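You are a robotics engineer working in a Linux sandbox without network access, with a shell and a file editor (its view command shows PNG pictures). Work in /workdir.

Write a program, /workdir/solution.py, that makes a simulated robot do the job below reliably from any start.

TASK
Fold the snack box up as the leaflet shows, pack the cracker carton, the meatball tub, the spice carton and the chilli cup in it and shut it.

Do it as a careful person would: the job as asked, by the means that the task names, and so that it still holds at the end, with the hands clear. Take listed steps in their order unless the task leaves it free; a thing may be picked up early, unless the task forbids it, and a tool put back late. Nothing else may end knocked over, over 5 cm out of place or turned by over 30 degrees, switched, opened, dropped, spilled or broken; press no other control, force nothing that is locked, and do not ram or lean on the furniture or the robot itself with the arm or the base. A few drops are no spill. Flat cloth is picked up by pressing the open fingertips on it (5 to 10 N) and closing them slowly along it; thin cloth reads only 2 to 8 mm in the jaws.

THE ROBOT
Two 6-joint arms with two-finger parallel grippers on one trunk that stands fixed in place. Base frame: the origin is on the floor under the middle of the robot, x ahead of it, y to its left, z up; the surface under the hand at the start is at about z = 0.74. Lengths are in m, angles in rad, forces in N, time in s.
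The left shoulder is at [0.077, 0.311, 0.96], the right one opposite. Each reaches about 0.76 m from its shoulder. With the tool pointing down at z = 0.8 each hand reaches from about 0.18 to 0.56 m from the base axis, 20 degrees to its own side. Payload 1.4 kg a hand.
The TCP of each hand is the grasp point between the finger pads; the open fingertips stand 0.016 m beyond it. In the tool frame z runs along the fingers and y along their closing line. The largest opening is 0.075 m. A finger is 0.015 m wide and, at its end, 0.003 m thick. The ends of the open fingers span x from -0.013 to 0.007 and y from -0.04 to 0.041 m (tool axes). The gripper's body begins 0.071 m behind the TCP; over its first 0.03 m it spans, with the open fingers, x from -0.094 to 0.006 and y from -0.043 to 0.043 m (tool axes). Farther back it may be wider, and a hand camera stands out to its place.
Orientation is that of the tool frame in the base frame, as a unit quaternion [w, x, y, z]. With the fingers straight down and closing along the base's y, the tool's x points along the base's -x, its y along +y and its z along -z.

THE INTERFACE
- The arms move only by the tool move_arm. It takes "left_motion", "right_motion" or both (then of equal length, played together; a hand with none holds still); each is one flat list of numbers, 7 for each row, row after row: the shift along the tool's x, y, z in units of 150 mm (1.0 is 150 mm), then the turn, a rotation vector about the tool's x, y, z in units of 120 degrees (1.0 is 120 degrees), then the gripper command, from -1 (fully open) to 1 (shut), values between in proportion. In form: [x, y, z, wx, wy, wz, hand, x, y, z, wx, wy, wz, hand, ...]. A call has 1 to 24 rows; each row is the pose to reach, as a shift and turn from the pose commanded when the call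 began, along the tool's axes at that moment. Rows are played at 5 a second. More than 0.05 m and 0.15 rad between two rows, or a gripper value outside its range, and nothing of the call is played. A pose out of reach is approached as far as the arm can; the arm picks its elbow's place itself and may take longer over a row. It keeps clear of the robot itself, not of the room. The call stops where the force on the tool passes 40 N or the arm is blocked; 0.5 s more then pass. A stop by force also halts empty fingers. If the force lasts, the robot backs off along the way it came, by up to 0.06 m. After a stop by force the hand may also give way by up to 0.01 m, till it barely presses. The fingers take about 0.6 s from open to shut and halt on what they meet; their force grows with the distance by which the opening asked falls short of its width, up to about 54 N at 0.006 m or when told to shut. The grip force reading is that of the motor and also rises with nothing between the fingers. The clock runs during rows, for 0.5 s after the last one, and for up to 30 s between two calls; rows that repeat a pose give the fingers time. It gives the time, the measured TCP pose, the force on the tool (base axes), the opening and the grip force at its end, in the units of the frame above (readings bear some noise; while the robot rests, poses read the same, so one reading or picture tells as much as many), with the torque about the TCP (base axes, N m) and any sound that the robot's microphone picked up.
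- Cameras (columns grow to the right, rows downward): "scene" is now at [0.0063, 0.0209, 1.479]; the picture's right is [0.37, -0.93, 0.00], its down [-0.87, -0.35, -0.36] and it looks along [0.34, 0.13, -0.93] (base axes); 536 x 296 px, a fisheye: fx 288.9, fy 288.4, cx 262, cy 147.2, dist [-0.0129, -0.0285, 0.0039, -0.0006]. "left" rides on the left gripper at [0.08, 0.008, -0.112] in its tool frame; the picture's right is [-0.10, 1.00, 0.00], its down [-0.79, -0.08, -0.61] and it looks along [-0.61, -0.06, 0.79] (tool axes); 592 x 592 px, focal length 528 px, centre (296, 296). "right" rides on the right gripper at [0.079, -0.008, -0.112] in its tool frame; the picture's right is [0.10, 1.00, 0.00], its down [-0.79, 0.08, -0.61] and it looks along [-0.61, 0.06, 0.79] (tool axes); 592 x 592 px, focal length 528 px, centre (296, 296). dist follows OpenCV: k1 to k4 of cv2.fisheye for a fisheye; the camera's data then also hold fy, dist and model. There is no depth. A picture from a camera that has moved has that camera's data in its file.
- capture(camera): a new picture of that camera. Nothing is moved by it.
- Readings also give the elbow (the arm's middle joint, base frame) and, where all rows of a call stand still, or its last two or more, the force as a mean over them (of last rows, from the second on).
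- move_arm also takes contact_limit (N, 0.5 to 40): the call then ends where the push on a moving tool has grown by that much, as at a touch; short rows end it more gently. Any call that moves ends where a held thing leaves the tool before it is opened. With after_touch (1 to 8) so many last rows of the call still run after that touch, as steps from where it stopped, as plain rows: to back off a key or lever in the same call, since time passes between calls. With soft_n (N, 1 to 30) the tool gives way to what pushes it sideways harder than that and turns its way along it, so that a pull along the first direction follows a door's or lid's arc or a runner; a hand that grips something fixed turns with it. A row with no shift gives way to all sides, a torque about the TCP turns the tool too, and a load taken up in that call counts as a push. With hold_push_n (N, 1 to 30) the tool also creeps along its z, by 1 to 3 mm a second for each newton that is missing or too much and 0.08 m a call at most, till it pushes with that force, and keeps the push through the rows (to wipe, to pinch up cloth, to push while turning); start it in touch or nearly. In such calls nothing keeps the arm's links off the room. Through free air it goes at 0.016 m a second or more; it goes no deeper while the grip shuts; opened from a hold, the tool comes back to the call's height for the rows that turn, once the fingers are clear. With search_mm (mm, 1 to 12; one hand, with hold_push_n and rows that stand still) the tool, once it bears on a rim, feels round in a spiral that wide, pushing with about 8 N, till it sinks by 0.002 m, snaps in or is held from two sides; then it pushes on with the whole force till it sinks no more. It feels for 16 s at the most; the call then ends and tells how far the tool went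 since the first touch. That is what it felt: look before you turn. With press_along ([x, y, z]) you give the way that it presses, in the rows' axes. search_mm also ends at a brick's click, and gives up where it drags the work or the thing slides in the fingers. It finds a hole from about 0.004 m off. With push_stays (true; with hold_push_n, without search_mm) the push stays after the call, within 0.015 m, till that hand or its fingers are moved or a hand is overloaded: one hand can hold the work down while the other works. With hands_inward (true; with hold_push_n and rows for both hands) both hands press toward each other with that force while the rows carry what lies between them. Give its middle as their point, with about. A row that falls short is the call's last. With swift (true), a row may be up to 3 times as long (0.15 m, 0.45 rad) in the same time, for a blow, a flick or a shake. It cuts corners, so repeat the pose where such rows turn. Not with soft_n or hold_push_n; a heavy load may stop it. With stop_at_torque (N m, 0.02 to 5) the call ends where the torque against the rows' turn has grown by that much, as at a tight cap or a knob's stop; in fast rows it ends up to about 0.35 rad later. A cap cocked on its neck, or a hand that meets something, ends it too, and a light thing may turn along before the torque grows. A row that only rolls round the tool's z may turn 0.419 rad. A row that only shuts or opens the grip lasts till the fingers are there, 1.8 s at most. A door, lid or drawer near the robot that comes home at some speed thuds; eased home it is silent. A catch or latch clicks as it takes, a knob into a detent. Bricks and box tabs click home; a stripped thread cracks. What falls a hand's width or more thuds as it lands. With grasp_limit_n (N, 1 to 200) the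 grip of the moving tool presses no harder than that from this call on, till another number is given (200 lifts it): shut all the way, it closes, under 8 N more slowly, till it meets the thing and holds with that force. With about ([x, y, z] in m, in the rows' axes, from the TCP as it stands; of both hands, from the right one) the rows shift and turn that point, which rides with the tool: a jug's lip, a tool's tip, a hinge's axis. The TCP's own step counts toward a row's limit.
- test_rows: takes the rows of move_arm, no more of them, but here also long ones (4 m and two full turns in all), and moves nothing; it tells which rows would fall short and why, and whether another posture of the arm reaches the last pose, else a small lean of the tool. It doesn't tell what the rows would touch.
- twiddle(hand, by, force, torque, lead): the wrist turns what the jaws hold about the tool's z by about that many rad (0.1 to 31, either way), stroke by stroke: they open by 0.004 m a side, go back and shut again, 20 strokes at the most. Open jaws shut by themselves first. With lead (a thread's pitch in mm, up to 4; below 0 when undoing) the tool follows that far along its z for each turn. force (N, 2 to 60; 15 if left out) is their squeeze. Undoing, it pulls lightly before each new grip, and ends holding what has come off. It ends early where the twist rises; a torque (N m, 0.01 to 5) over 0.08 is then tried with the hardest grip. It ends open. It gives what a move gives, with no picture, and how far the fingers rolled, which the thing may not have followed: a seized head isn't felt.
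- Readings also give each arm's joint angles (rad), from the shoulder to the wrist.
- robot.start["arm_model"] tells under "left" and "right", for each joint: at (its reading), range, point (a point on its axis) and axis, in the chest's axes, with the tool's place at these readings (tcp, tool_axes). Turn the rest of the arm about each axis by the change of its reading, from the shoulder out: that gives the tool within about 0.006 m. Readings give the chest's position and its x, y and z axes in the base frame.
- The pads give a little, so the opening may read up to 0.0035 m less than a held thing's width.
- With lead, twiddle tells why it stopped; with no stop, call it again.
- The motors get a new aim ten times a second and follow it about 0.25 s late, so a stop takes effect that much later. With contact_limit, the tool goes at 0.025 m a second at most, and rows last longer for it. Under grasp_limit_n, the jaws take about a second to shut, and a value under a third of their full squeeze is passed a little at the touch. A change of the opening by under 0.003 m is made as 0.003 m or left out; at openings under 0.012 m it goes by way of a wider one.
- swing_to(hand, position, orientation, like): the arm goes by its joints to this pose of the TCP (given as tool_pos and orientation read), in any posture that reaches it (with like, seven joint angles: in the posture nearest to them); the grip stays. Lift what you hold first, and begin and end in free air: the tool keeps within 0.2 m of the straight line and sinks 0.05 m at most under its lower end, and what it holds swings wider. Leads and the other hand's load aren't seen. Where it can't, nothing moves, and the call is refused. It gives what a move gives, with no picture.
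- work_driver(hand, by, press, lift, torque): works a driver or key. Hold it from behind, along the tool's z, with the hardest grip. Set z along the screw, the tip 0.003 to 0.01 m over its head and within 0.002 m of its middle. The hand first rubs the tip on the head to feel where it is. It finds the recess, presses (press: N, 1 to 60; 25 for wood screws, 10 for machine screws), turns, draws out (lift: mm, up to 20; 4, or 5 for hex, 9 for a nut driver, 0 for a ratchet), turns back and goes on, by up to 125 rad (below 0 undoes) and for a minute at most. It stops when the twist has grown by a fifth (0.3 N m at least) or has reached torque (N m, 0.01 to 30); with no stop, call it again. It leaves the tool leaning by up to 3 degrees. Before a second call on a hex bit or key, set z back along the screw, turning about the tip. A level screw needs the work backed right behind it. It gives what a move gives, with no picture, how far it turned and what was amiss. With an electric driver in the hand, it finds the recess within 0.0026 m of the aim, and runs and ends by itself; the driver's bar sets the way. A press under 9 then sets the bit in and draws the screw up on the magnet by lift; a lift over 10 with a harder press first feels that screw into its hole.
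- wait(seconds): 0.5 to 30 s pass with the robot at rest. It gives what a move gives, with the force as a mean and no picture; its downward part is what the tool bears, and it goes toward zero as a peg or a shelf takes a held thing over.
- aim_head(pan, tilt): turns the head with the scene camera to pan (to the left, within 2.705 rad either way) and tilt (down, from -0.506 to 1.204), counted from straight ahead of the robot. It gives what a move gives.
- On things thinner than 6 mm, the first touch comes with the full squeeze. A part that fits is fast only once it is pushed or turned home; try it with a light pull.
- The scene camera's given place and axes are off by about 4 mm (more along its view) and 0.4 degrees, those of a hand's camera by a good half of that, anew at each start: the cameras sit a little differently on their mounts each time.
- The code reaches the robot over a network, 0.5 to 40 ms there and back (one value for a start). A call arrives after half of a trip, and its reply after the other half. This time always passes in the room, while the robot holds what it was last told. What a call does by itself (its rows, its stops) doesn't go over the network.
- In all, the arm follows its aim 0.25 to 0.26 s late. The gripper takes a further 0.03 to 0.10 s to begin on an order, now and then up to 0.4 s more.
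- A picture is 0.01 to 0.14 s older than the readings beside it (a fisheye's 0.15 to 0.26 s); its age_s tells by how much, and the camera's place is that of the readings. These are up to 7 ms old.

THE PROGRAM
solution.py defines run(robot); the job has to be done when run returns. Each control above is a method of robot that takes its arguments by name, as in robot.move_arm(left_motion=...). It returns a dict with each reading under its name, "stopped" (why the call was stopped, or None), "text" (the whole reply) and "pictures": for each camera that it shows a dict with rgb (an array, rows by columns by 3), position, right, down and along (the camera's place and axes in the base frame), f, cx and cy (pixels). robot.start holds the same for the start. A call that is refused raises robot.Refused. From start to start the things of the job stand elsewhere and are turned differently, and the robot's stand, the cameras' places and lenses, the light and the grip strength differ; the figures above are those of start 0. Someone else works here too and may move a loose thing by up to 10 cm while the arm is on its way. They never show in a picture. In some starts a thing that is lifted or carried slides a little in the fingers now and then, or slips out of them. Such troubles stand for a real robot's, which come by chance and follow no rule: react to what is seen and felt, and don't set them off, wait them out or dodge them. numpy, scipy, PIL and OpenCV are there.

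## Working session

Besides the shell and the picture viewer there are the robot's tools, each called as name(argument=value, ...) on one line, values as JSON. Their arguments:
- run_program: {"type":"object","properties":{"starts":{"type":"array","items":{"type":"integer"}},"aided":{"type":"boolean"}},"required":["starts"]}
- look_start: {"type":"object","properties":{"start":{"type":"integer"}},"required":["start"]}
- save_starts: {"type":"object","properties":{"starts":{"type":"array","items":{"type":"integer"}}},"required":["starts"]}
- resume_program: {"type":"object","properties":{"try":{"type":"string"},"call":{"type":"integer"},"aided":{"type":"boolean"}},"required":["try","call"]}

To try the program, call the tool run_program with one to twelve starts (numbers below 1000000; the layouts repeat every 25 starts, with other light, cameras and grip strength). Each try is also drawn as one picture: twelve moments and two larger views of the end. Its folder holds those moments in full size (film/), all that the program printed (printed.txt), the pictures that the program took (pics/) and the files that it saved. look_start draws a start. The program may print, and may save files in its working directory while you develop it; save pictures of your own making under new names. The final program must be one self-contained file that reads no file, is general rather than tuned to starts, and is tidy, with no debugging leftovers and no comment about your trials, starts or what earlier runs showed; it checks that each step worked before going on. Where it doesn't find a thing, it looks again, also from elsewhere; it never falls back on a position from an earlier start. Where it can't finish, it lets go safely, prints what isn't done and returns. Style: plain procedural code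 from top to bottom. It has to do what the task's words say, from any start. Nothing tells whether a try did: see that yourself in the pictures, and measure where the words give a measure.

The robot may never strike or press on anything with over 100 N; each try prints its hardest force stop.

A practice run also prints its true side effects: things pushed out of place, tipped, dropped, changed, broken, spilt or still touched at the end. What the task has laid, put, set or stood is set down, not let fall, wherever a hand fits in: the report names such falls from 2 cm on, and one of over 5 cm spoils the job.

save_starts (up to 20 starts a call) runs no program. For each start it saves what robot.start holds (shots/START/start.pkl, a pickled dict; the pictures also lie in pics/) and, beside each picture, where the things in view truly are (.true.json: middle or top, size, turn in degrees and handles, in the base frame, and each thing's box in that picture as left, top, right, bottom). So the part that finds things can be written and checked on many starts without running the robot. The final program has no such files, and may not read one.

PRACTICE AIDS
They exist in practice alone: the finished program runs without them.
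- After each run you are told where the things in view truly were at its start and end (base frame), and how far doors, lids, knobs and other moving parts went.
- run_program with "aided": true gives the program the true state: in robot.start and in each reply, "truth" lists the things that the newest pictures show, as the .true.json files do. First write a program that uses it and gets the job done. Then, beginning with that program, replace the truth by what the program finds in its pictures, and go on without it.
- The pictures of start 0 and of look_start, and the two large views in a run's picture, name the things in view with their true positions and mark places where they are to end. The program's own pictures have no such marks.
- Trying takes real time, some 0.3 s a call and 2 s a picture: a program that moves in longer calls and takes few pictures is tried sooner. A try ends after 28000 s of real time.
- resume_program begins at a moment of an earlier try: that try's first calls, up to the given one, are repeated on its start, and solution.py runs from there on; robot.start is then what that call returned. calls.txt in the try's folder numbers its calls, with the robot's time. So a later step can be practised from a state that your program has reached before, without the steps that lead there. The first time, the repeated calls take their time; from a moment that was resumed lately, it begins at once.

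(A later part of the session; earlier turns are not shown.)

```bash
cd /workdir; cat exp/lib.py; cat tools/kin.py
```

```text
import numpy as np, json, time, os, sys, pickle
from scipy.spatial.transform import Rotation as Rot
sys.path.insert(0,'/workdir/tools')
from kin import *
np.set_printoptions(precision=4,suppress=True,linewidth=200)
def quat(R):
    q=Rot.from_matrix(R).as_quat(); return [float(q[3]),float(q[0]),float(q[1]),float(q[2])]
def mat(q): return Rot.from_quat([q[1],q[2],q[3],q[0]]).as_matrix()
def rv(R): return Rot.from_matrix(R).as_rotvec()
def ex(v): return Rot.from_rotvec(v).as_matrix()
class S: pass
S.log=[]; S.cmd={}; S.n=0; S.truth={}
def begin(robot,state=None):
    S.robot=robot; S.r=robot.start
    sys.stdout=open('log.txt','w',buffering=1)
    for h in ('left','right'):
        S.cmd[h]=(np.array(S.r[h+'_tool_pos']),mat(S.r[h+'_orientation']),S.r[h+'_gripper_width'])
    if state:
        L=pickle.load(open(f'/workdir/runs/{state[0]}/log.pkl','rb'))
        e=[x for x in L if x['n']==state[1]][0]; S.cmd=dict(e['cmd']); S.n=state[1]; S.truth=dict(e['alltruth']); S.log=[x for x in L if x['n']<=state[1]]
    for t in S.r.get('truth',[]): S.truth[t['name']]=t
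def note(r,kind):
    S.n+=1
    if 'left_tool_pos' in r: S.r=r
    for t in r.get('truth',[]): S.truth[t['name']]=t
    e={k:v for k,v in r.items() if k not in('pictures','arm_model')}
    e['cams']={c:{k:v for k,v in p.items() if k!='rgb'} for c,p in r.get('pictures',{}).items()}
    e.update(n=S.n,kind=kind,cmd=dict(S.cmd),alltruth=dict(S.truth)); S.log.append(e)
    return r
def end(): pickle.dump(S.log,open('log.pkl','wb'))
def pose(h): return np.array(S.r[h+'_tool_pos']),mat(S.r[h+'_orientation'])
def swing(h,p,R):
    try: r=S.robot.swing_to(hand=h,position=[float(v) for v in p],orientation=quat(R))
    except S.robot.Refused as e:
        print('refused',e); raise
    S.cmd[h]=(np.array(p,float),R,S.cmd[h][2]); return note(r,'swing')
def cap(c): return note(S.robot.capture(camera=c),'cap')
def head(pan,tilt): return note(S.robot.aim_head(pan=pan,tilt=tilt),'head')
def wait(s): return note(S.robot.wait(seconds=s),'wait')
def play(paths,**kw):
    n=max(len(v) for v in paths.values())
    for i in range(0,n,24):
        a={};last={}
        for h,v in paths.items():
            v=(v+[v[-1]]*(n-len(v)))[i:i+24]; p0,R0,_=S.cmd[h]; rows=[]
            for p,R,g in v: rows+=[*((p-p0)@R0/0.15),*(rv(R0.T@R)/np.radians(120)),float(np.clip(1-2*g/0.075,-1,1))]
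            a[h+'_motion']=[float(x) for x in rows]; last[h]=v[-1]
        r=S.robot.move_arm(**a,**kw); S.cmd.update(last); note(r,'move')
        for l in r['text'].split('\n'):
            if not l.startswith(('left_','right_','chest','head','time_s','left joints','right joints','truth')): print('  >>',S.n,l[:200])
        if r['stopped']:
            print('STOP',S.n,r['stopped'])
            for h in paths: S.cmd[h]=(*pose(h),last[h][2])
            break
    return r
def seg(a,b,step=0.03,turn=0.13,n=None):
    w=rv(a[1].T@b[1])
    n=n or max(1,int(np.ceil(max(np.linalg.norm(b[0]-a[0])/step,np.linalg.norm(w)/turn))))
    return [(a[0]+(b[0]-a[0])*t,a[1]@ex(w*t),a[2]+(b[2]-a[2])*t) for t in np.arange(1,n+1)/n]
def path(h,pts,**k):
    out=[];a=S.cmd[h]
    for b in pts:
        b=(np.array(b[0],float) if b[0] is not None else a[0],b[1] if b[1] is not None else a[1],b[2] if len(b)>2 and b[2] is not None else a[2])
        out+=seg(a,b,**k);a=b
    return out
def go(h,p=None,R=None,g=None,step=0.03,turn=0.13,n=None,hold=0,**kw):
    v=path(h,[(p,R,g)],step=step,turn=turn,n=n)
    return play({h:v+[v[-1]]*hold},**kw)
def show(h,tag=''):
    p,R=pose(h); c=S.cmd[h]
    print(S.n,tag,h[0],'p',(p*1000).round(1),'err',((p-c[0])*1000).round(1),'rot',np.degrees(rv(R@c[1].T)).round(1),'F',S.r[h+'_wrist_force'],'w',S.r[h+'_gripper_width'],S.r[h+'_grasp_force'])
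SH={'right side':'Sn','left side':'Sf','right front ear':'Efn','left front ear':'Eff','right back ear':'Ebn','left back ear':'Ebf','front wall':'FW','wall top':'WT','inner wall':'IW','back wall':'BW','lid':'L','lid flap':'LF','right lid wing':'Wn','left lid wing':'Wf'}
def angles(r):
    T={t['name']:t for t in r.get('truth',[])}
    s=' '.join(f"{v}={T['snack box '+k]['now']:.0f}" for k,v in SH.items() if 'snack box '+k in T)
    b=T.get('snack box')
    return s+(f" box {b['centre']} {b['yaw']} t{b['tilt']}" if b else '')
def boxframe():
    b=S.truth['snack box']; c=np.array(b['centre']); c[2]=0.74
    return c,Rz(b['yaw']-180)
CAL=pickle.load(open('/workdir/tmp/cal4.pkl','rb'))
def truepose(h,p,R):
    q=ik(h,p,R); x=CAL[h]; P,AX,_,_,_=chain(h,q); dq=x[:6]+gravity(h,q)*x[6:12]*0.01
    for i in range(5,-1,-1):
        E=ex(AX[i]*dq[i]); p=P[i]+E@(p-P[i]); R=E@R
    return p+x[18:21],R
def tocmd(h,p,R):
    pc,Rc=np.array(p,float),R
    for _ in range(3):
        a,A=truepose(h,pc,Rc); pc=pc+p-a; Rc=R@A.T@Rc
    return pc,Rc
def tipcmd(h,tip,R,g,side=0):
    """tip: mm in box frame, R in box frame; side: which finger's inner tip edge (+1: +y finger)"""
    Rb=S.B@R; p=S.o+S.B@np.array(tip)/1000-Rb@np.array([0,side*g/2,0.016])
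    p,Rb=tocmd(h,p,Rb); return p+S.adj.get(h,0),Rb,g
S.adj={}
def tipnow(h,side=0):
    p,R=truepose(h,*pose(h)); return (p+R@np.array([0,side*S.r[h+'_gripper_width']/2,0.016])-S.o)@S.B*1000
def tgo(h,tip,R,g,side=0,**k):
    p,R,g=tipcmd(h,tip,R,g,side); return go(h,p,R,g,**k)
def rep(h,tag='',side=0):
    p,R=pose(h); c=S.cmd[h]
    print(S.n,tag,h[0],'tip',tipnow(h,side).round(1),'err',((p-c[0])@S.B*1000).round(1),'F',S.r[h+'_wrist_force'],'w %.1f'%(S.r[h+'_gripper_width']*1000),S.r[h+'_grasp_force'],'|',angles(S.r))
PL=([0.25,0.5,1.0],Rz(45)@Ry(-15)@DOWN);PR=([0.2,-0.6,1.0],Rz(-65)@Ry(-15)@DOWN)
def now(k):
    n='snack box '+{v:a for a,v in SH.items()}[k]
    return S.truth[n]['now']
KJ=np.array([80,80,80,10,10,10.])
def loaded(h,p,R,pt,F):
    """command that leaves the tool at p,R while it pushes with F at pt"""
    q=ik(h,p,R); P,AX,p0,R0,_=chain(h,q)
    tau=np.array([AX[i]@np.cross(pt-P[i],F) for i in range(6)])
    _,_,p1,R1,_=chain(h,q+tau/KJ); return p+p1-p0,R1
def tc(h,tip,R,g,side=0,F=(0,0,0)):
    p,Rr,g=tipcmd(h,tip,R,g,side); pt=p+Rr@np.array([0,side*g/2,0.016])
    return (*loaded(h,p,Rr,pt,S.B@np.array(F,float)),g)
def tg(h,tip,R,g,side=0,F=(0,0,0),**k): return go(h,*tc(h,tip,R,g,side,F),**k)
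def tp(h,L,**k):
    kw={a:k.pop(a) for a in list(k) if a not in('step','turn','n')}
    return play({h:path(h,[tc(h,*l) for l in L],**k)},**kw)
def lean(az,t,roll=0):
    """tool body displaced toward azimuth az (deg) by t deg; closing line along az for roll 0 (+y finger toward az)"""
    return Rz(az)@Ry(t)@Rz(-90+roll)@DOWN
def bestroll(h,tips,az,t,rolls):
    return max(rolls,key=lambda r:min(margin(h,*tipcmd(h,p,lean(az,t,r),0)[:2]) for p in tips))
def press(h,xy,R,g,Fd=15,z=2,sw=False,up=50):
    if sw: swing(h,*tipcmd(h,[*xy,up],R,g)[:2])
    tg(h,[*xy,up],R,g); tg(h,[*xy,z+14],R,g); tg(h,[*xy,z-8],R,g,n=4); t=tipnow(h)
    tg(h,[t[0],t[1],z-2],R,g,F=(0,0,-Fd),n=3); rep(h,'press')
S.dq={'left':np.zeros(6),'right':np.zeros(6)}
def qmeas(h): return ik(h,*pose(h))
def fk(h,q): return chain(h,q)[2:4]
def sv(h,tip,R,g,side=0,it=1,gain=0.8,Fmax=20,**k):
    """servo: move with the joint offset, then update it from the error"""
    p,Rr,g=tipcmd(h,tip,R,g,side); q=ik(h,p,Rr); p0,R0=fk(h,q)
    for _ in range(it):
        p1,R1=fk(h,q+S.dq[h]); r=go(h,p+p1-p0,R1,g,**k)
        S.dq[h]=S.dq[h]+gain*(q-qmeas(h))
        F=np.linalg.norm(force(h,q,S.dq[h],side,g))
        if F>Fmax: S.dq[h]*=Fmax/F
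    return r
def force(h,q,dq,side=0,g=0):
    P,AX,p,R,_=chain(h,q); pt=p+R@np.array([0,side*g/2,0.016]); J=np.cross(AX,pt-P); w=np.array([1,1,1,8,8,8.])
    return np.linalg.lstsq(J*w[:,None],KJ*dq*w,rcond=None)[0]
def fnow(h,side=0):
    q=qmeas(h); return force(h,q,ik(h,*S.cmd[h][:2])-q,side,S.r[h+'_gripper_width'])@S.B
def rep(h,tag='',side=0):
    print(S.n,tag,h[0],'tip',tipnow(h,side).round(1),'F',fnow(h,side).round(1),'w %.1f'%(S.r[h+'_gripper_width']*1000),S.r[h+'_grasp_force'],'|',angles(S.r))
import numpy as np
from scipy.spatial.transform import Rotation as Rot
def Rx(a): return Rot.from_rotvec([np.radians(a),0,0]).as_matrix()
def Ry(a): return Rot.from_rotvec([0,np.radians(a),0]).as_matrix()
def Rz(a): return Rot.from_rotvec([0,0,np.radians(a)]).as_matrix()
DOWN=np.diag([-1.,1,-1])
LO=np.array([-2.583,-1.535,0.035,-1.535,0.035,-2.059]);HI=np.array([3.019,2.059,3.054,1.535,3.106,2.059])
L1=0.264;L2=np.hypot(0.245,0.06);A2=np.arctan2(0.06,0.245)
def ik(h,p,R):
    s=1 if h=='left' else -1
    w=np.array(p)-0.1664*R[:,2]-0.044*R[:,0]-np.array([0.06,0.3*s,0.96])
    yaw=np.arctan2(w[1],w[0]); Q=Rz(-np.degrees(yaw))@R
    z=Q[:,2]; side=np.arcsin(np.clip(z[1],-1,1)); pitch=np.arctan2(-z[2],z[0])
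    if pitch<-np.pi/2: pitch+=2*np.pi
    r=np.hypot(w[0],w[1])-0.02-0.074*np.cos(pitch); hh=w[2]+0.074*np.sin(pitch)
    d=np.hypot(r,hh); c=(L1**2+L2**2-d*d)/(2*L1*L2)
    if abs(c)>1: return None
    el=np.arccos(c); q3=np.pi-el+A2
    q1=np.arctan2(r,hh)-np.arccos((L1**2+d*d-L2**2)/(2*L1*d))
    q4=pitch-(q1+q3-np.pi/2)
    M=(Ry(np.degrees(pitch))@Rz(np.degrees(side))).T@Q
    roll=np.arctan2(M[2,1],M[1,1])
    return np.array([-s*yaw,q1,q3,q4,np.pi/2+s*side,-s*roll])
def margin(h,p,R):
    q=ik(h,p,R)
    return -9 if q is None else min((q-LO).min(),(HI-q).min())
if __name__=='__main__':
    import pickle
    for s in (0,1,7):
        st=pickle.load(open(f'shots/{s}/start.pkl','rb'))
        for h in ('left','right'):
            q=st[h+'_orientation']; R=Rot.from_quat([*q[1:],q[0]]).as_matrix()
            print(ik(h,st[h+'_tool_pos'],R).round(3),st[h+'_joint angles'])
    for p,R in [([0.25,-0.6,1.0],Rz(-60)@Ry(-15)@DOWN),([0.52,-0.2,0.98],Ry(-20)@DOWN),([0.55,-0.1,0.95],Ry(-15)@DOWN),([0.55,-0.3,0.95],Ry(-15)@DOWN),([0.40,-0.15,0.92],Ry(15)@DOWN),([0.40,-0.35,0.95],Ry(5)@DOWN)]:
        print(ik('right',p,R),margin('right',p,R))
    for z in (0.76,0.8,0.85,0.9,0.95,1.0):
      for tilt in (-45,-20,0,20):
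        rs=[r for r in np.arange(0.05,0.8,0.005) if margin('right',[0.06+r,-0.3,z],Ry(tilt)@DOWN)>0.03]
        print(z,tilt,(round(rs[0],3),round(rs[-1],3)) if rs else None,end=' | ')
      print()
PT=np.array([[0.06,0,-0.0409],[0.08,0,0],[0.08,0,0.264],[0.325,0,0.324],[0.399,0,0.324],[0.4344,0,0.324]])
def chain(h,q):
    """joint points, axes, tcp, R in base frame"""
    s=1 if h=='left' else -1
    AX=np.array([[0,0,-s],[0,1,0],[0,1,0],[0,1,0],[0,0,s],[-s,0,0]],float)
    d=np.asarray(q)-[0,0,np.pi/2,0,np.pi/2,0]
    R=np.eye(3);t=np.array([0,0.3*s,0.96]);P=[];A=[];F=[]
    for i in range(6):
        P.append(R@PT[i]+t);A.append(R@AX[i])
        R=R@Rot.from_rotvec(AX[i]*d[i]).as_matrix(); t=P[-1]-R@PT[i]; F.append((R,t))
    return np.array(P),np.array(A),R@np.array([0.5654,0,0.28])+t,R@np.array([[0,0,1],[0,1,0],[-1,0,0.]]),F
MASS=[(0,(0.06,0,0)),(1.47,(0.08,0,0.13)),(0.98,(0.20,0,0.32)),(0.47,(0.38,0,0.375)),(0.40,(0.40,0,0.324)),(0.6,(0.48,0,0.315))]
def gravity(h,q):
    P,A,p,R,F=chain(h,q)
    C=[F[i][0]@np.array(MASS[i][1])+F[i][1] for i in range(6)]
    return np.array([sum(A[j]@np.cross(C[i]-P[j],[0,0,-9.81*MASS[i][0]]) for i in range(j,6)) for j in range(6)])
```

```bash
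cd /workdir; cat tools/cal5.py; cat tools/cal6.py; cat tools/ba.py; cat tools/edgefit.py; cat exp/e12.py
```

```text
from edgefit import *
V=pickle.load(open('tmp/views2.pkl','rb'))
def tw(a,p,c): return np.r_[np.cross(a,c-p),a]
def prep(v):
    c=v['c'];m=v['m'];p,A=v['p'],v['A']
    f=lambda y:((proj(c,m[0],p+y[:3],ex(y[3:])@A)-m[1])*m[2]).sum(1)
    J=np.stack([(f(np.eye(6)[i]*1e-5)-f(np.zeros(6)))/1e-5 for i in range(6)],1)
    C=np.linalg.inv(J.T@J/1.5**2+np.eye(6))+np.diag([.0003]*3+[.001]*3)**2
    v['W']=np.linalg.cholesky(np.linalg.inv(C)).T
    E=A@axes(c).T; v['y']=np.r_[p-c['position']-0.5*np.cross(rv(E),p-c['position']),rv(E)]
def basis(v,names):
    h=v['h'];q=v['q'];P,AX,tcp,R,F=chain(h,q);c=v['c']['position'];T=[tw(AX[i],P[i],c) for i in range(6)];tau=gravity(h,q);I=np.eye(3)
    D=dict(off=[t*.03 for t in T],flex=[t*a*.02 for t,a in zip(T[1:],tau[1:])],lash=[t*np.tanh(a/.05)*.01 for t,a in zip(T[1:],tau[1:])],
     scale=[t*a*.02 for t,a in zip(T,q-[0,.7,1.4,.8,1.57,0])],sin=[t*f(a)*.02 for t,a in zip(T,q) for f in(np.sin,np.cos)],sin2=[t*f(2*a)*.01 for t,a in zip(T,q) for f in(np.sin,np.cos)],
     bt=[np.r_[e,0,0,0]*.01 for e in I],br=[tw(e,P[0],c)*.02 for e in I],ct=[np.r_[R@e,0,0,0]*.003 for e in I],cr=[tw(R@e,c,c)*.005 for e in I],tr=[tw(R@e,tcp,c)*.04 for e in I],
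     ln=[np.r_[P[2]-P[1],0,0,0]*.01,np.r_[P[3]-P[2],0,0,0]*.01],
     twist=[tw(F[i][0]@e,P[i+1],c)*.01 for i in range(5) for e in I])
    return np.array(sum([D[n] for n in names],[])).T,[(n,len(D[n])) for n in names]
V=[v for v in V if v['good']>.8 and len(v['m'][0])>50]
for v in V: prep(v)
def fit(h,names,show=False):
    U=[v for v in V if v['h']==h];Bs=[basis(v,names)[0] for v in U];A=[v['W']@b for v,b in zip(U,Bs)];Y=[v['W']@v['y'] for v in U]
    w=np.ones(len(U))
    for _ in range(5):
        x=np.linalg.solve(sum(k*a.T@a for a,k in zip(A,w))+np.eye(A[0].shape[1]),sum(k*a.T@y for a,y,k in zip(A,Y,w)))
        chi=np.array([np.sqrt(np.mean((a@x-y)**2)) for a,y in zip(A,Y)]); w=1/(1+(chi/2/np.median(chi))**2)
    E=np.array([v['y']-b@x for v,b in zip(U,Bs)]); Et=np.array([e[:3]+np.cross(e[3:],v['tcp']-v['c']['position']) for e,v in zip(E,U)])
    print(h[0],len(U),' '.join(names),'| chi %.2f'%np.median(chi),'tcp mm',(np.median(abs(Et),0)*1480).round(1),'deg',(np.degrees(np.median(abs(E[:,3:]),0))*1.48).round(2))
    if show:
        i=0
        for n,k in basis(U[0],names)[1]: print('    ',n,x[i:i+k].round(2)); i+=k
    return U,E,x
if __name__=='__main__':
  for h in('right','left'):
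    for n in ('off','off bt','off flex','off flex bt','off flex lash','off flex lash bt','off flex scale','off flex sin','off flex sin sin2','off flex br bt','off flex twist','off flex twist bt br ln','off flex lash sin sin2 twist bt br ln'): fit(h,n.split()+['ct','cr'])
from cal5 import *
L=pickle.load(open('runs/025_start4/log.pkl','rb'))
for h in('right','left'):
    for v in V:
        if v['h']!=h or v['good']<.95 or len(v['m'][0])<120: continue
        q=v['q'];P,AX,tcp,R,F=chain(h,q);c=v['c']['position'];J=np.array([tw(AX[i],P[i],c) for i in range(6)]).T
        dq=np.linalg.solve(J,v['y']); C=np.linalg.inv((v['W']@J).T@(v['W']@J))
        e=v['e']; i=[k for k,a in enumerate(L) if a['n']==e['n']][0]; pe=L[i-3] if L[i-3]['kind']=='wait' else L[i-4]
        qp=ik(h,pe[h+'_tool_pos'],mat(pe[h+'_orientation'])) if h+'_tool_pos' in pe else q
        qc=ik(h,*e['cmd'][h][:2])
        print(v['f'][-13:-9],'dq',*['%5.1f'%a for a in np.degrees(dq)],'sd%.1f'%np.degrees(np.sqrt(C.diagonal())).max(),'q',*['%5.2f'%a for a in q],'tau',*['%5.2f'%a for a in gravity(h,q)[1:]],''.join('+' if a>0 else '-' for a in q-qp),*['%4.1f'%a for a in np.degrees(qc-q)])
from edgefit import *
import scipy.sparse as sp
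V=pickle.load(open('tmp/views.pkl','rb')); o=np.array([0.3916,-0.1868,0.74]);B=Rz(0.2)
# directed half-outline segments, card on the right-hand side (as in segs)
CH=[[(0,183.3),(34,183.3)],[(35,186.2),(67.5,186.2)],[(68.5,183.3),(87.3,183.3),(89.8,131)],[(94.5,130.6),(94.5,88)],[(96.5,80),(96.5,137),(130.3,137),(139.8,117),(139.8,78.2)],[(141.2,78.2),(141.2,-78.2)],
 [(139.5,-78.2),(139.5,-114.5),(130,-133.3),(96,-133.3),(96,-80)],[(91.5,-82),(91.5,-130.6)],[(87.3,-137),(98,-141.5),(107,-151),(117,-166),(124,-183),(124,-264),(87.3,-277.5)],[(80,-284),(69,-324.5),(0,-324.5)],[(32,76.4),(32,72),(69,72),(69,76.4),(32,76.4)]]
X=np.array([p for c in CH for p in c],float); SG=[];i=0
for c in CH: SG+=[(i+k,i+k+1) for k in range(len(c)-1)]; i+=len(c)
SM=[]
for a,b in SG:
    l=np.linalg.norm(X[b]-X[a])
    if l<4: continue
    n=max(1,int((l-3)/2.5))
    for s in(1,-1): SM+=[(a,b,(1.5+t*(l-3))/l,s) for t in (np.arange(n)+.5)/n]
SM=np.array(SM);IA,IB=SM[:,0].astype(int),SM[:,1].astype(int);X0=X.copy()
def pts(X):
    P=X[IA]*(1-SM[:,2:3])+X[IB]*SM[:,2:3]; d=X[IB]-X[IA]; N=np.c_[-d[:,1],d[:,0]]/np.linalg.norm(d,axis=1)[:,None]; m=np.c_[SM[:,3],np.ones(len(SM))]
    return np.c_[P*m/1000,np.full(len(P),.002)],np.c_[N*m,0*P[:,0]]
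import edgefit
K={h:np.zeros(4) for h in('left','right')}
for v in V: v['img']=load(v['f']); v['y']=np.zeros(6)
def pj(v,P,y,k):
    q=(P-v['p']-y[:3])@(ex(y[3:])@v['A']); u=q[:,:2]/q[:,2:]; return u*(1+k[3]*(u*u).sum(1))[:,None]*v['c']['f']*(1+k[0])+[v['c']['cx'],v['c']['cy']]+k[1:3]*528
for it,(rng,free) in enumerate(((7,0),(5,0),(4,0),(3,1),(3,0))):
    edgefit.MP,edgefit.MN=pts(X); W=edgefit.MP@B.T+o
    for v in V:
        P,uv,m=measure(v['img'],o,B,v['p']+v['y'][:3],ex(v['y'][3:])@v['A'],rng); v['i']=np.linalg.norm(P[:,None]-W[None],axis=2).argmin(1); v['uv']=uv; v['n']=m
    if not free: K={h:np.zeros(4) for h in K}
    for _ in range(4):
        nx=X.size; H=np.zeros((nx+8+6*len(V),)*2); g=np.zeros(len(H)); R=[]; W=pts(X)[0]@B.T+o
        dW=[(pts(X+np.eye(nx)[j].reshape(-1,2)*.01)[0]@B.T+o) for j in range(nx)]
        for n,v in enumerate(V):
            k=K[v['h']]; f=lambda W,y,k:((pj(v,W[v['i']],y,k)-v['uv'])*v['n']).sum(1); r=f(W,v['y'],k)
            J=np.stack([(f(w,v['y'],k)-r)/.01 for w in dW]+[(f(W,v['y'],k+e*1e-5)-r)/1e-5*free for e in np.eye(4)]+[(f(W,v['y']+e*1e-5,k)-r)/1e-5 for e in np.eye(6)],1)
            ix=np.r_[:nx,nx+4*(v['h']=='left')+np.arange(4),nx+8+6*n+np.arange(6)]; w=1/(1+(r/(0.4 if it>1 else 1))**2)
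            H[np.ix_(ix,ix)]+=J.T@(J*w[:,None]); g[ix]+=J.T@(r*w); R.append(r); v['r']=r
        pr=np.r_[np.full(nx,.2),np.full(8,100.),np.full(6*len(V),30.)]; x=np.r_[(X-X0).ravel(),K['right'],K['left'],np.concatenate([v['y'] for v in V])]
        d=-np.linalg.solve(H+np.diag(pr),g+pr*x); X=X+d[:nx].reshape(-1,2); K['right']=K['right']+d[nx:nx+4];K['left']=K['left']+d[nx+4:nx+8]
        for n,v in enumerate(V): v['y']=v['y']+d[nx+8+6*n:][:6]
    r=np.concatenate(R); print(it,len(r),'med %.3f'%np.median(abs(r)),(abs(r)<1).mean().round(3),K)
i=0
for c in CH: print(X[i:i+len(c)].round(1).tolist()); i+=len(c)
for v in V:
    v['p']=v['p']+v['y'][:3]; v['A']=ex(v['y'][3:])@v['A']; k=abs(v['r'])<1; v['m']=[W[v['i']][k],v['uv'][k],v['n'][k]]; v['good']=k.mean(); del v['img']
pickle.dump(V,open('tmp/views2.pkl','wb'))
from flatfit import *
def segs():
    pts=HALF+[(-x,y) for x,y in HALF[::-1]]
    pts=[p for i,p in enumerate(pts) if p!=pts[i-1]]
    E=[(a,b) for a,b in zip(pts,pts[1:]+pts[:1]) if not (abs(a[0])<88 and abs(b[0])<88 and a[0]==b[0] and -140<a[1]<-130)]
    E=[(a,b) for a,b in E if not (a[1]==b[1] and a[1] in(137,-133.3))]
    for s in(1,-1):
        for a,b in [((95.5,137),(130.3,137)),((130,-133.3),(95,-133.3)),((32,76.4),(69,76.4))[::-1],((69,72),(32,72))[::-1],((32,72),(32,76.4))[::-1],((69,76.4),(69,72))[::-1]]:
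            E.append((a,b) if s==1 else((-b[0],b[1]),(-a[0],a[1])))
    P=[];N=[]
    for a,b in E:
        a=np.array(a,float);b=np.array(b,float);l=np.linalg.norm(b-a)
        if l<4: continue
        n=max(1,int((l-3)/2.5)); d=(b-a)/l
        for t in (np.arange(n)+.5)/n: P.append(a+d*(1.5+t*(l-3)));N.append([-d[1],d[0]])
    P=np.array(P)/1000;return np.c_[P,np.full(len(P),.002)],np.c_[N,np.zeros(len(P))]
MP,MN=segs()
def measure(c,o,B,p,A,rng):
    im=cv2.GaussianBlur(c['rgb'].astype(np.float32),(0,0),0.8); f=im[...,0]-im[...,2]; dark=(cv2.GaussianBlur(im.max(2),(0,0),2)<75)
    dark=cv2.dilate(cv2.morphologyEx(dark.astype(np.uint8),cv2.MORPH_OPEN,np.ones((7,7))),np.ones((15,15)))
    P=MP@B.T+o; uv=proj(c,P,p,A); n=proj(c,P+MN@B.T*1e-3,p,A)-uv; t=proj(c,P+np.cross([0,0,1],MN@B.T)*1e-3,p,A)-uv
    t/=np.linalg.norm(t,axis=1,keepdims=True)+1e-12; m=np.c_[-t[:,1],t[:,0]]; m*=np.sign((m*n).sum(1))[:,None]
    ok=(uv.min(1)>rng+3)&(uv.max(1)<589-rng)&((P-p)@A[:,2]>0.05); P,uv,m,t=P[ok],uv[ok],m[ok],t[ok]
    ok=dark[uv[:,1].astype(int),uv[:,0].astype(int)]==0; P,uv,m,t=P[ok],uv[ok],m[ok],t[ok]
    s=np.arange(-rng-1,rng+1.1,.5); q=uv[:,None]+m[:,None]*s[None,:,None]-.5
    v=sum(map_coordinates(f,[q[...,1]+k*t[:,1:],q[...,0]+k*t[:,:1]],order=1) for k in(-1.5,0,1.5))/3
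    g=v[:,:-2]-v[:,2:]; i=np.clip(g.argmax(1),1,g.shape[1]-2); r=np.arange(len(g)); a,b,d=g[r,i-1],g[r,i],g[r,i+1]
    off=s[1:-1][i]+.5*np.clip(.5*(a-d)/np.minimum(a-2*b+d,-1e-3),-1,1); ok=b>6
    return P[ok],(uv+m*off[:,None])[ok],m[ok]
def rho(e,sc): return np.sign(e)*sc*np.sqrt(np.log1p((e/sc)**2))
import sys; sys.path.insert(0,'/workdir/exp')
from lib import *
from guard import *
def run(robot):
    begin(robot,('009_start4',4)); rng=np.random.default_rng(3)
    try:
        S.o,S.B=boxframe()
        for h,N,park in (('right',45,PR),('left',35,PL)):
            s=1 if h=='left' else -1; V=[]
            while len(V)<N:
                R=lean(rng.uniform(0,360),rng.uniform(0,50),rng.uniform(0,360))
                t=S.o+np.array([rng.choice([-1,1])*rng.uniform(.04,.11),rng.choice([0.11,-0.12,-0.25] if h=='right' else [0.11,0.1,-0.1])+rng.normal(0,.015),0])
                al=R@np.array([-0.61,-0.06*s,0.79])
                if al[2]>-0.6: continue
                c=t-al*rng.uniform(0.17,0.27); p=c-R@np.array([0.08,0.008*s,-0.112])
                if p[2]<0.80 or c[2]<0.83 or margin(h,p,R)<0.1 or bodygap(h,p,R,0.075)<20: continue
                E=caps(h,p,R,0.075)
                if E[:9,:,2].min()<785 or E[:12,:,0].max()>585: continue
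                V.append((p,R,ik(h,p,R)))
            q=ik(h,*S.cmd[h][:2])
            while V:
                i=int(np.argmin([np.linalg.norm(v[2]-q) for v in V])); p,R,q1=V.pop(i)
                try: swing(h,p,R)
                except robot.Refused: continue
                q=q1; wait(0.5); cap(h)
            swing(h,*park)
        cap('scene')
    finally: end()
```

View /workdir/start0/pics/000_scene.png

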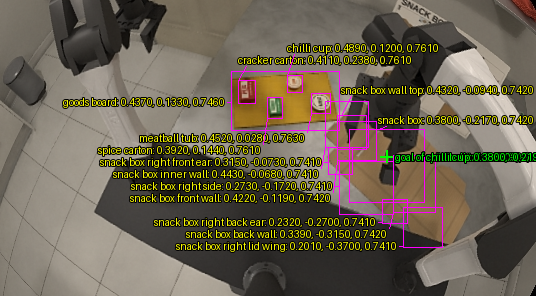

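```bash
cd /workdir/tools; cat flatfit.py dv.py; cd /workdir; PYTHONPATH=tools python3 tools/cal6.py 2>&1 | cut -c1-170
```

```text
from dv import *
from scipy.optimize import least_squares
from scipy.ndimage import map_coordinates
HALF=[(0,183.3),(34,183.3),(35,186.2),(67.5,186.2),(68.5,183.3),(87.3,183.3),(89.8,137),(130.3,137),(139.8,117),(139.8,78.2),(141.2,78.2),(141.2,-78.2),(139.5,-78.2),(139.5,-114.5),(130,-133.3),(87,-133.3),(87,-137),(98,-141.5),(107,-151),(117,-166),(124,-183),(124,-264),(87,-277.5),(87,-284),(80,-284),(69,-324.5),(0,-324.5)]
def sdf(half):
    poly=np.array(half+[(-x,y) for x,y in half[::-1]],float)
    m=np.zeros((1600,2400),np.uint8); cv2.fillPoly(m,[np.round(np.c_[(poly[:,1]+400)*4,(poly[:,0]+200)*4]*16).astype(np.int32)],1,shift=4)
    m=np.pad(m,((0,0),(0,400)))
    return (cv2.distanceTransform(1-m,cv2.DIST_L2,5)-cv2.distanceTransform(m,cv2.DIST_L2,5))/4
D=sdf(HALF)
def contour(c):
    im=cv2.GaussianBlur(c['rgb'].astype(np.float32),(0,0),1.0); s=im.sum(2)+1
    b=(im[...,0]-im[...,2])/s; g=(im[...,1]-im[...,2])/s
    card=(b>0.14)&(b<0.33)&(s>130)&(g>0.3*b)
    grey=(b<0.1)&(s>200)
    n,l,st,_=cv2.connectedComponentsWithStats(card.astype(np.uint8)); card=l==1+np.argmax(st[1:,4])
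    card=cv2.morphologyEx(card.astype(np.uint8),cv2.MORPH_CLOSE,np.ones((13,13),np.uint8))
    cs=max(cv2.findContours(card,cv2.RETR_EXTERNAL,cv2.CHAIN_APPROX_NONE)[0],key=len)[:,0]
    near=cv2.dilate(cv2.erode(grey.astype(np.uint8),np.ones((3,3),np.uint8)),np.ones((13,13),np.uint8))
    cs=cs[(near[cs[:,1],cs[:,0]]>0)&(cs.min(1)>3)&(cs.max(1)<588)]
    return cs[::2]+0.5
def fit(c,o,B,pos=None,A=None):
    uv=contour(c); A0=axes(c) if A is None else A; p0=c['position'] if pos is None else pos
    d=np.c_[(uv[:,0]-c['cx'])/c['f'],(uv[:,1]-c['cy'])/c['f'],np.ones(len(uv))]
    piv=p0+A0@np.array([0,-0.005,0.137])
    def P(x):
        E=ex(x[3:]); return piv+E@(p0-piv)+x[:3],E@A0
    def res(x,sc):
        p,A=P(x); r=d@A.T; t=(0.742-p[2])/np.minimum(r[:,2],-0.05); q=((p+r*t[:,None])-o)@B*1000
        e=map_coordinates(D,[(q[:,0]+200)*4,(q[:,1]+400)*4],order=1,mode='nearest')*0.25/t
        return np.r_[np.sign(e)*sc*np.sqrt(np.log1p((e/sc)**2)),x[:3]/0.01*2,x[3:]/0.07*2]
    x=np.zeros(6)
    for sc in (20,6,2,1): x=least_squares(res,x,args=(sc,),x_scale=[.01]*3+[.05]*3,diff_step=None).x
    e=res(x,1)[:-6]
    return (*P(x),np.mean(abs(e)<1),len(e))
import numpy as np,cv2,json,glob,pickle,sys,os
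sys.path.insert(0,'/workdir/tools')
from kin import *
np.set_printoptions(precision=3,suppress=True,linewidth=200)
def mat(q): return Rot.from_quat([q[1],q[2],q[3],q[0]]).as_matrix()
def rv(R): return Rot.from_matrix(R).as_rotvec()
def ex(v): return Rot.from_rotvec(v).as_matrix()
def load(f):
    c=json.load(open(f[:-4]+'.json')); c={k:(np.array(v) if isinstance(v,list) else v) for k,v in c.items()}
    c['rgb']=cv2.imread(f)[:,:,::-1].copy(); c['file']=f; return c
def axes(c):
    u,_,v=np.linalg.svd(np.c_[c['right'],c['down'],c['along']]); return u@v
def proj(c,P,pos=None,A=None):
    q=(np.asarray(P)-(c['position'] if pos is None else pos))@(axes(c) if A is None else A)
    if 'dist' in c:
        r=np.hypot(q[...,0],q[...,1]); t=np.arctan2(r,q[...,2]); k=c['dist']; d=t*(1+k[0]*t**2+k[1]*t**4+k[2]*t**6+k[3]*t**8)/np.maximum(r,1e-9)
        return np.stack([c['cx']+c['f']*q[...,0]*d,c['cy']+c['fy']*q[...,1]*d],-1)
    z=np.maximum(q[...,2],1e-3)
    return np.stack([c['cx']+c['f']*q[...,0]/z,c['cy']+c['f']*q[...,1]/z],-1)
def rect(c,o,B,xr,yr,res,z=0.002,pos=None,A=None):
    # picture: up=+x, left=+y
    X,Y=np.meshgrid(np.arange(xr[1],xr[0],-res),np.arange(yr[1],yr[0],-res),indexing='ij')
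    P=np.stack([X,Y,0*X+z],-1)@B.T+o
    uv=(proj(c,P,pos,A)-0.5).astype(np.float32)
    return cv2.remap(c['rgb'],uv[...,0],uv[...,1],cv2.INTER_CUBIC)
def save(im,f='/workdir/tmp/a.png'): cv2.imwrite(f,np.ascontiguousarray(im[:,:,::-1]))
def grid(ims,n):
    ims=list(ims)
    while len(ims)%n: ims.append(0*ims[0])
    return np.vstack([np.hstack(ims[i:i+n]) for i in range(0,len(ims),n)])
Traceback (most recent call last):
  File "/workdir/tools/cal6.py", line 1, in <module>
    from cal5 import *
  File "/workdir/tools/cal5.py", line 1, in <module>
    from edgefit import *
  File "/workdir/tools/edgefit.py", line 1, in <module>
    from flatfit import *
  File "/workdir/tools/flatfit.py", line 1, in <module>
    from dv import *
  File "/workdir/tools/dv.py", line 1, in <module>
    import numpy as np,cv2,json,glob,pickle,sys,os
ModuleNotFoundError: No module named 'cv2'
```

```bash
cd /workdir; echo $PYTHONPATH; python3 tools/cal6.py 2>&1 | cut -c1-170
```

```text
010_ dq   0.5   3.5  -4.6   5.0   0.1   1.8 sd3.8 q -0.37  0.43  1.94  1.03  1.77  0.04 tau  7.50  4.07 -0.20 -0.09  0.01 +++-++  0.1  0.6  0.5  0.4  0.6  0.0
014_ dq   0.4   3.3  -4.4   4.9  -0.6   1.5 sd1.7 q -0.15  0.67  1.78  1.23  1.53 -0.33 tau  8.60  3.49 -0.58  0.00 -0.01 ++-+--  0.2  0.6 -0.1  0.3 -0.1 -0.2
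017_ dq  -0.0   2.9  -3.8   4.3  -1.0   0.9 sd0.9 q -0.13  0.70  1.59  1.39  1.61 -0.73 tau  9.16  3.89 -0.57 -0.05 -0.02 ++-++-  0.2  0.7 -0.5  0.6  0.3 -0.6
020_ dq  -0.5   3.4  -4.0   4.1  -0.4   0.7 sd4.6 q -0.07  0.69  1.49  1.07  1.66 -1.10 tau  9.93  4.68  0.04 -0.09 -0.00 +---+-  0.1  0.3 -0.5  0.2  0.4 -0.2
027_ dq  -0.7   2.5  -3.4   3.9  -0.7  -0.2 sd1.2 q  0.24  0.70  1.70  1.21  1.97 -0.93 tau  9.06  3.75 -0.45 -0.20 -0.01 ++++++  0.1  0.5  0.5  0.1  0.7  0.4
031_ dq  -0.8   3.0  -3.7   4.3   0.2   0.0 sd0.5 q  0.23  0.75  1.46  1.16  2.07 -1.20 tau 10.09  4.49 -0.11 -0.27 -0.00 -+--+- -0.2  0.6 -0.3 -0.1  0.3 -0.5
034_ dq  -1.2   3.3  -4.1   4.3  -0.0  -0.3 sd0.9 q  0.43  0.75  1.39  1.09  1.61 -0.69 tau 10.39  4.79  0.08 -0.05 -0.00 +----+ -0.2 -0.4 -0.1 -0.2 -0.1  0.4
037_ dq  -2.0   4.0  -6.0   4.6  -1.2  -0.7 sd1.0 q  0.58  0.79  1.34  1.15  1.76 -0.47 tau 10.57  4.71 -0.01 -0.11  0.01 ++-+++ -0.1  0.7 -0.5  0.2  0.4  0.5
041_ dq  -1.6   3.1  -3.9   3.5  -0.2  -0.5 sd1.6 q  0.25  0.88  1.54  1.37  2.00 -0.20 tau  9.80  3.45 -0.70 -0.17  0.01 -+++++  0.1  0.3  0.4  0.4  0.3  0.3
044_ dq  -1.7   2.5  -2.1   2.8   1.1  -0.4 sd0.4 q  0.31  0.67  1.87  1.13  1.97  0.26 tau  8.36  3.24 -0.57 -0.15  0.02 +-+--+  0.1 -0.6  0.3 -0.4 -0.4  0.2
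047_ dq  -2.5   3.0  -2.0   2.5   0.3  -1.4 sd0.5 q  0.63  0.38  1.98  0.84  1.57  0.42 tau  7.47  4.39  0.10  0.02  0.00 +-+--+ -0.1 -0.4  0.3  0.0 -0.4  0.0
051_ dq  -2.1   2.0  -2.4   3.8  -0.8  -1.3 sd0.6 q  0.88  0.34  2.09  0.79  1.72  0.06 tau  6.93  4.19  0.06 -0.07  0.01 +-+-+-  0.0 -0.6  0.2 -0.1  0.1 -0.4
054_ dq  -2.3   2.4  -2.0   3.2   0.5  -1.2 sd0.7 q  0.66  0.56  1.78  1.07  1.41  0.07 tau  8.48  4.15 -0.20  0.08 -0.01 -+-+-+ -0.0  0.9 -0.6  0.4 -0.5  0.4
058_ dq  -2.3   2.5  -2.5   3.3  -0.0  -1.3 sd1.9 q  0.86  0.57  1.71  1.13  1.65  0.76 tau  8.70  4.29 -0.19 -0.00  0.01 ++-+++  0.1 -0.2 -0.3 -0.0  0.4  0.2
061_ dq  -2.6   2.3  -0.9   2.0   0.2  -1.6 sd0.3 q  0.84  0.70  1.61  1.20  1.61  0.98 tau  9.37  4.06 -0.34  0.02  0.02 -+-+-+ -0.1  0.5 -0.4  0.4 -0.4  0.4
064_ dq  -2.5   0.6  -2.3   3.8  -2.7  -2.0 sd1.4 q  0.97  0.41  1.93  0.91  1.67  0.84 tau  7.66  4.41  0.05 -0.01  0.01 +-+-+-  0.0 -0.8  0.6 -0.5  0.2 -0.5
068_ dq  -0.9   2.3  -4.3   4.4  -2.8   0.6 sd1.1 q  0.30  0.66  1.64  0.65  1.20  1.55 tau  9.97  4.95  0.51  0.22 -0.01 -+---+  0.1  0.4  0.0 -0.1 -0.5  0.3
071_ dq  -0.4   3.5  -3.8   3.3  -0.6   0.9 sd0.5 q -0.29  0.63  1.62  0.80  1.44  1.59 tau  9.74  4.91  0.38  0.11 -0.00 ---+++  0.1 -1.0  0.1 -0.0 -0.0  0.4
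075_ dq   0.6   3.1  -3.6   3.4  -1.6   0.9 sd0.6 q -0.26  0.49  1.87  1.03  1.68  1.59 tau  8.04  4.13 -0.15 -0.00  0.01 +-+++-  0.3 -0.9  0.4 -0.4  0.5  0.1
081_ dq   1.2   3.5  -2.6   2.7  -1.2   1.9 sd0.4 q -0.59  0.24  2.20  0.79  1.47  1.44 tau  6.16  4.21  0.11  0.10  0.00 --+-+- -0.2 -0.7  0.2 -0.3  0.2 -0.4
085_ dq   1.5   3.7  -3.2   2.7   0.4   2.6 sd4.9 q -0.62  0.22  2.25  0.66  1.24  0.95 tau  6.04  4.23  0.21  0.20 -0.01 --+--- -0.2 -0.4  0.2 -0.2 -0.6 -0.4
088_ dq   0.5   2.5  -2.3   2.3  -1.4   1.6 sd0.5 q -0.45  0.23  2.32  0.83  1.11  0.60 tau  5.51  3.64 -0.14  0.23 -0.01 ++++--  0.0  0.1  0.3  0.1 -0.6 -0.2
091_ dq   0.6   2.6  -3.5   4.6  -0.8   1.5 sd1.3 q -0.40  0.31  2.07  1.03  1.62  0.65 tau  6.58  4.05 -0.20  0.01  0.01 ++-+++  0.1  0.5 -0.5  0.3  0.3  0.1
095_ dq   0.1   3.2  -4.4   4.5  -1.0   1.1 sd0.5 q -0.26  0.64  1.55  0.92  1.59  0.57 tau  9.78  4.88  0.24  0.02 -0.00 ++----  0.2  0.7 -0.5  0.2 -0.3 -0.5
115_ dq  -1.7   2.4  -2.5   3.3   0.4  -1.2 sd0.4 q  0.33  0.33  2.30  0.62  2.01 -0.71 tau  6.22  3.59  0.05 -0.24  0.01 ++-+++  0.2  0.5 -0.2  0.0  0.6  0.2
118_ dq  -1.5   2.5  -2.6   3.8  -1.1  -0.6 sd0.4 q  0.60  0.40  2.04  0.34  1.87 -0.93 tau  7.97  4.77  0.69 -0.17  0.02 ++---- -0.0  0.5 -0.2  0.4 -0.5 -0.3
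122_ dq  -1.8   3.0  -1.8   2.5  -0.3  -1.2 sd0.3 q  0.55  0.51  1.90  0.40  1.65 -1.37 tau  8.86  4.85  0.69 -0.08  0.02 -+-+-- -0.3  0.6 -0.5  0.3 -0.4 -0.4
125_ dq  -2.4   2.4  -1.2   2.1  -0.8  -1.3 sd0.5 q  0.77  0.33  2.10  0.48  1.79 -1.57 tau  7.34  4.68  0.56 -0.15  0.01 +-+++-  0.1 -0.9  0.9 -0.4  0.6 -0.5
129_ dq  -1.8   2.4  -1.7   2.6  -1.7  -1.1 sd0.3 q  0.78  0.32  2.14  0.66  1.73 -1.60 tau  6.92  4.33  0.28 -0.13  0.00 +-++--  0.1 -0.8  0.4 -0.1 -0.3 -0.4
132_ dq  -2.0   3.0  -2.7   2.8  -0.9  -1.0 sd0.9 q  0.47  0.23  2.24  0.48  1.42 -1.75 tau  6.43  4.53  0.52  0.02  0.01 --+--- -0.1 -0.7  0.5 -0.2 -0.3 -0.2
139_ dq  -3.1   1.8  -1.8   1.5   1.9  -2.7 sd0.6 q  0.49  0.42  2.23  0.67  2.24 -1.31 tau  6.78  3.45 -0.01 -0.33 -0.00 +-+-++  0.3 -0.3 -0.1  0.2  0.5  0.4
142_ dq  -2.8   1.5   0.2  -0.3  -1.2  -2.9 sd0.3 q  1.16  0.51  1.99  0.64  2.37 -1.18 tau  8.15  4.14  0.22 -0.38  0.01 ++--++ -0.0  0.5 -0.4  0.0  0.6  0.2
146_ dq  -1.4   1.5  -1.7   1.2  -2.9  -0.7 sd1.4 q  1.04  0.38  2.21  0.49  2.20 -0.64 tau  6.99  3.91  0.27 -0.31  0.03 --+--+ -0.1 -0.8  0.6 -0.1 -0.5  0.2
152_ dq  -0.1   2.9  -4.4   4.2  -1.4   1.1 sd0.8 q -0.23  0.64  1.68  0.94  1.26  1.05 tau  9.33  4.44  0.04  0.19 -0.00 -+-+-- -0.1  0.8 -0.6  0.6 -0.4 -0.2
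156_ dq  -0.7   2.0  -4.3   4.5   2.0   1.4 sd0.4 q -0.40  0.77  1.44  1.41  1.58  1.33 tau  9.84  4.14 -0.46  0.04  0.02 -+-+++  0.0  0.7 -0.4  0.4  0.2  0.1
/164 dq  -1.8   2.0  -1.8   2.9  -2.2  -0.5 sd1.0 q  0.88  0.63  1.56  0.93  1.53 -0.27 tau  9.67  4.86  0.22  0.01 -0.00 ++----  0.0  0.6 -0.4  0.2  0.1 -0.1
/167 dq  -2.1   1.5  -1.5   2.7  -2.6  -1.0 sd1.4 q  1.07  0.73  1.42  1.03  1.87 -0.53 tau 10.32  4.81  0.13 -0.17  0.01 ++-++- -0.0  0.8 -0.5  0.1  0.2 -0.1
/171 dq  -1.7   1.5  -2.0   3.1  -2.9  -0.1 sd1.0 q  1.12  0.89  1.22  0.98  1.87 -0.72 tau 11.40  5.00  0.26 -0.18  0.01 ++--+-  0.1  0.4  0.2 -0.1  0.2 -0.3
/174 dq  -1.6   1.5  -2.2   3.3  -2.9  -0.6 sd0.8 q  1.02  0.89  1.18  1.15  1.63 -0.86 tau 11.25  4.88  0.09 -0.07 -0.00 ---+-- -0.0 -0.4 -0.7  0.5 -0.1  0.0
/177 dq  -1.9   2.1  -2.2   3.2  -2.5  -0.4 sd1.0 q  0.91  0.80  1.31  1.01  1.60 -1.23 tau 10.87  4.98  0.24 -0.06  0.00 --+--- -0.1 -0.8  0.1  0.2 -0.5 -0.5
/181 dq  -1.8   1.7  -1.4   2.9  -2.6  -0.7 sd1.1 q  0.94  0.71  1.49  0.97  1.58 -1.06 tau 10.15  4.82  0.19 -0.05 -0.00 +-+--+  0.1 -0.9  0.5 -0.3 -0.3  0.1
/184 dq  -1.7   1.1  -1.1   2.7  -3.1  -0.7 sd0.8 q  1.04  0.70  1.47  0.91  1.76 -1.53 tau 10.27  4.96  0.31 -0.14  0.00 +---+-  0.0 -1.1 -0.0 -0.4  0.2 -0.4
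/187 dq  -1.5   1.1  -1.5   3.2  -2.9  -0.0 sd0.7 q  0.95  0.63  1.59  0.80  1.63 -1.91 tau  9.86  5.00  0.42 -0.08  0.00 --+---  0.1 -1.0  0.6 -0.3 -0.1 -0.1
/191 dq  -1.7   1.1  -2.6   3.7  -3.1  -1.1 sd1.2 q  0.94  0.87  1.13  1.15  1.74 -1.74 tau 11.37  5.07  0.23 -0.13 -0.00 -+-+++ -0.2  0.4  0.1 -0.1  0.4  0.2
/194 dq  -1.5   3.3  -3.8   3.9  -2.2  -0.7 sd0.9 q  0.73  0.93  1.07  0.89  1.64 -1.58 tau 12.02  5.43  0.59 -0.08  0.01 -+---+  0.2  0.4  0.2 -0.3 -0.3  0.3
/197 dq  -1.8   2.3  -1.1   1.9  -2.5  -0.4 sd1.4 q  0.93  0.95  1.16  0.79  1.94 -1.15 tau 11.96  5.26  0.53 -0.21  0.02 +++-++ -0.2  0.2  0.4 -0.4  0.4  0.2
/200 dq  -2.1  -0.2   0.3   0.9  -3.5  -1.6 sd1.7 q  1.21  0.88  1.36  0.86  2.22 -1.20 tau 11.15  4.81  0.27 -0.33  0.01 +-+++- -0.2 -0.9  0.1  0.1  0.5 -0.2
/204 dq  -1.4   1.3   0.3   1.9  -2.2   0.7 sd1.0 q  1.06  1.16  0.97  0.90  2.36 -1.69 tau 12.64  5.10  0.38 -0.37  0.00 -+-++- -0.1  0.6 -0.2  0.1  0.3 -0.6
/207 dq  -1.7   0.7  -0.9   1.7  -3.1  -0.5 sd1.2 q  1.28  1.18  0.75  1.41  2.16 -1.35 tau 12.44  4.84 -0.04 -0.31 -0.00 ++-+-+ -0.1  0.8 -0.9  0.6 -0.2  0.4
/210 dq  -1.9   1.0  -1.3   1.9  -2.8  -1.8 sd1.3 q  1.08  1.06  0.85  1.39  1.96 -1.04 tau 12.05  4.86 -0.02 -0.22  0.00 --+--+  0.2 -0.8  0.0  0.5 -0.5  0.3
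/214 dq  -1.6   1.4  -2.8   3.5  -3.0   0.2 sd0.8 q  0.97  1.16  0.77  1.10  2.20 -0.49 tau 12.76  5.22  0.34 -0.30  0.03 -+--++  0.1  0.7 -0.0 -0.5  0.5  0.0
/223 dq  -1.8   2.0  -3.2   3.8  -2.0  -0.4 sd1.6 q  1.04  0.88  1.14  1.26  1.63  0.42 tau 11.14  4.81 -0.02 -0.01  0.01 ++-+-+ -0.0  0.6 -0.5  0.4 -0.4  0.3
/227 dq  -1.9   2.2  -4.2   4.3  -2.3  -0.3 sd2.2 q  0.92  1.04  0.93  1.34  1.40  0.81 tau 11.90  4.83 -0.03  0.12 -0.00 -+-+-+  0.0  0.6 -0.4  0.6 -0.2  0.3
/230 dq  -1.8   2.9  -4.7   4.7  -2.0  -0.7 sd3.3 q  0.71  1.04  0.91  1.39  1.13  0.72 tau 11.88  4.80 -0.08  0.23 -0.01 -+-+--  0.3  0.5 -0.1  0.1 -0.3  0.1
/233 dq  -1.7   1.9  -1.8   3.5  -1.9  -0.8 sd0.5 q  0.69  1.05  0.98  1.28  1.05  1.14 tau 11.92  4.79 -0.03  0.28 -0.00 -++--+ -0.2  0.2  0.3 -0.1 -0.5  0.4
/236 dq  -1.8   1.7  -1.0   2.4  -1.9  -0.4 sd0.8 q  0.84  1.05  0.82  1.26  1.57  1.12 tau 12.26  5.12  0.23  0.05 -0.00 ++--+- -0.1 -0.4  0.0 -0.1  0.0 -0.2
/240 dq  -2.0   1.1  -2.1   3.3  -2.7  -0.5 sd1.0 q  1.03  1.00  0.93  1.29  1.61  1.80 tau 11.93  5.01  0.13  0.03  0.00 +-++++ -0.2 -0.9  0.3  0.0  0.3  0.4
/243 dq  -1.7   0.3  -0.6   3.0  -2.6  -0.7 sd1.1 q  0.81  1.04  0.85  1.34  1.26  1.91 tau 12.12  5.01  0.12  0.19  0.01 -+-+-+  0.3  0.7 -0.3  0.2 -0.3  0.3
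/246 dq  -1.6  11.7 -21.9  13.7  -2.5  -1.2 sd3.7 q  0.63  1.31  0.36  1.39  1.21  1.35 tau 13.08  5.14  0.34  0.22 -0.01 -+-+--  0.1  0.7 -0.6  0.4 -0.5 -0.3
/249 dq  -1.9   1.7  -2.6   4.6  -2.3  -1.0 sd0.5 q  0.57  0.79  1.46  0.58  1.08  1.53 tau 11.00  5.16  0.64  0.26 -0.02 --+--+ -0.1 -1.0  0.9 -0.6 -0.4  0.4
/253 dq  -1.4   2.4  -2.1   4.0  -0.9  -0.6 sd3.3 q  0.58  0.85  1.41  0.51  0.94  1.77 tau 11.40  5.22  0.72  0.30 -0.01 ++---+  0.2  0.5  0.1 -0.5 -0.4  0.3
/256 dq  -2.1   1.5  -1.2   3.4  -2.3  -1.3 sd1.3 q  0.89  0.61  1.71  0.62  1.12  1.74 tau  9.63  4.91  0.52  0.25 -0.01 +-+++- -0.2 -0.7  0.3 -0.0  0.4 -0.2
/259 dq  -2.5   0.6  -2.2   3.8  -3.2  -0.1 sd0.6 q  0.92  0.55  1.81  0.46  1.28  1.76 tau  9.27  4.96  0.68  0.18 -0.01 +-+-++  0.2 -0.6  0.0 -0.2  0.3  0.2
/262 dq  -1.7   2.0  -1.3   3.0  -1.1  -0.4 sd1.1 q  0.60  0.72  1.66  0.76  0.81  1.14 tau  9.86  4.46  0.21  0.37 -0.02 -+-+--  0.1  0.8 -0.7  0.6 -0.6 -0.4
/266 dq  -1.7   1.7  -1.3   2.5  -2.8  -2.1 sd0.4 q  0.97  0.67  1.54  0.94  1.56  0.48 tau  9.87  4.78  0.17  0.03 -0.00 +--++-  0.0 -0.8 -0.3  0.2  0.2 -0.1
/269 dq  -1.8   0.8  -0.9   3.0  -3.5  -0.6 sd0.4 q  0.90  0.39  2.13  0.13  1.56 -1.48 tau  7.89  4.73  0.89 -0.04  0.02 --+--- -0.2 -0.8  0.2 -0.1 -0.2 -0.1
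/272 dq  -0.9  -0.9  -1.4   4.4  -2.5   1.6 sd1.3 q  0.81  0.38  2.17  0.08  1.41 -1.94 tau  7.76  4.72  0.94  0.02  0.03 --+--- -0.1 -0.7  0.1 -0.0 -0.3 -0.3
```

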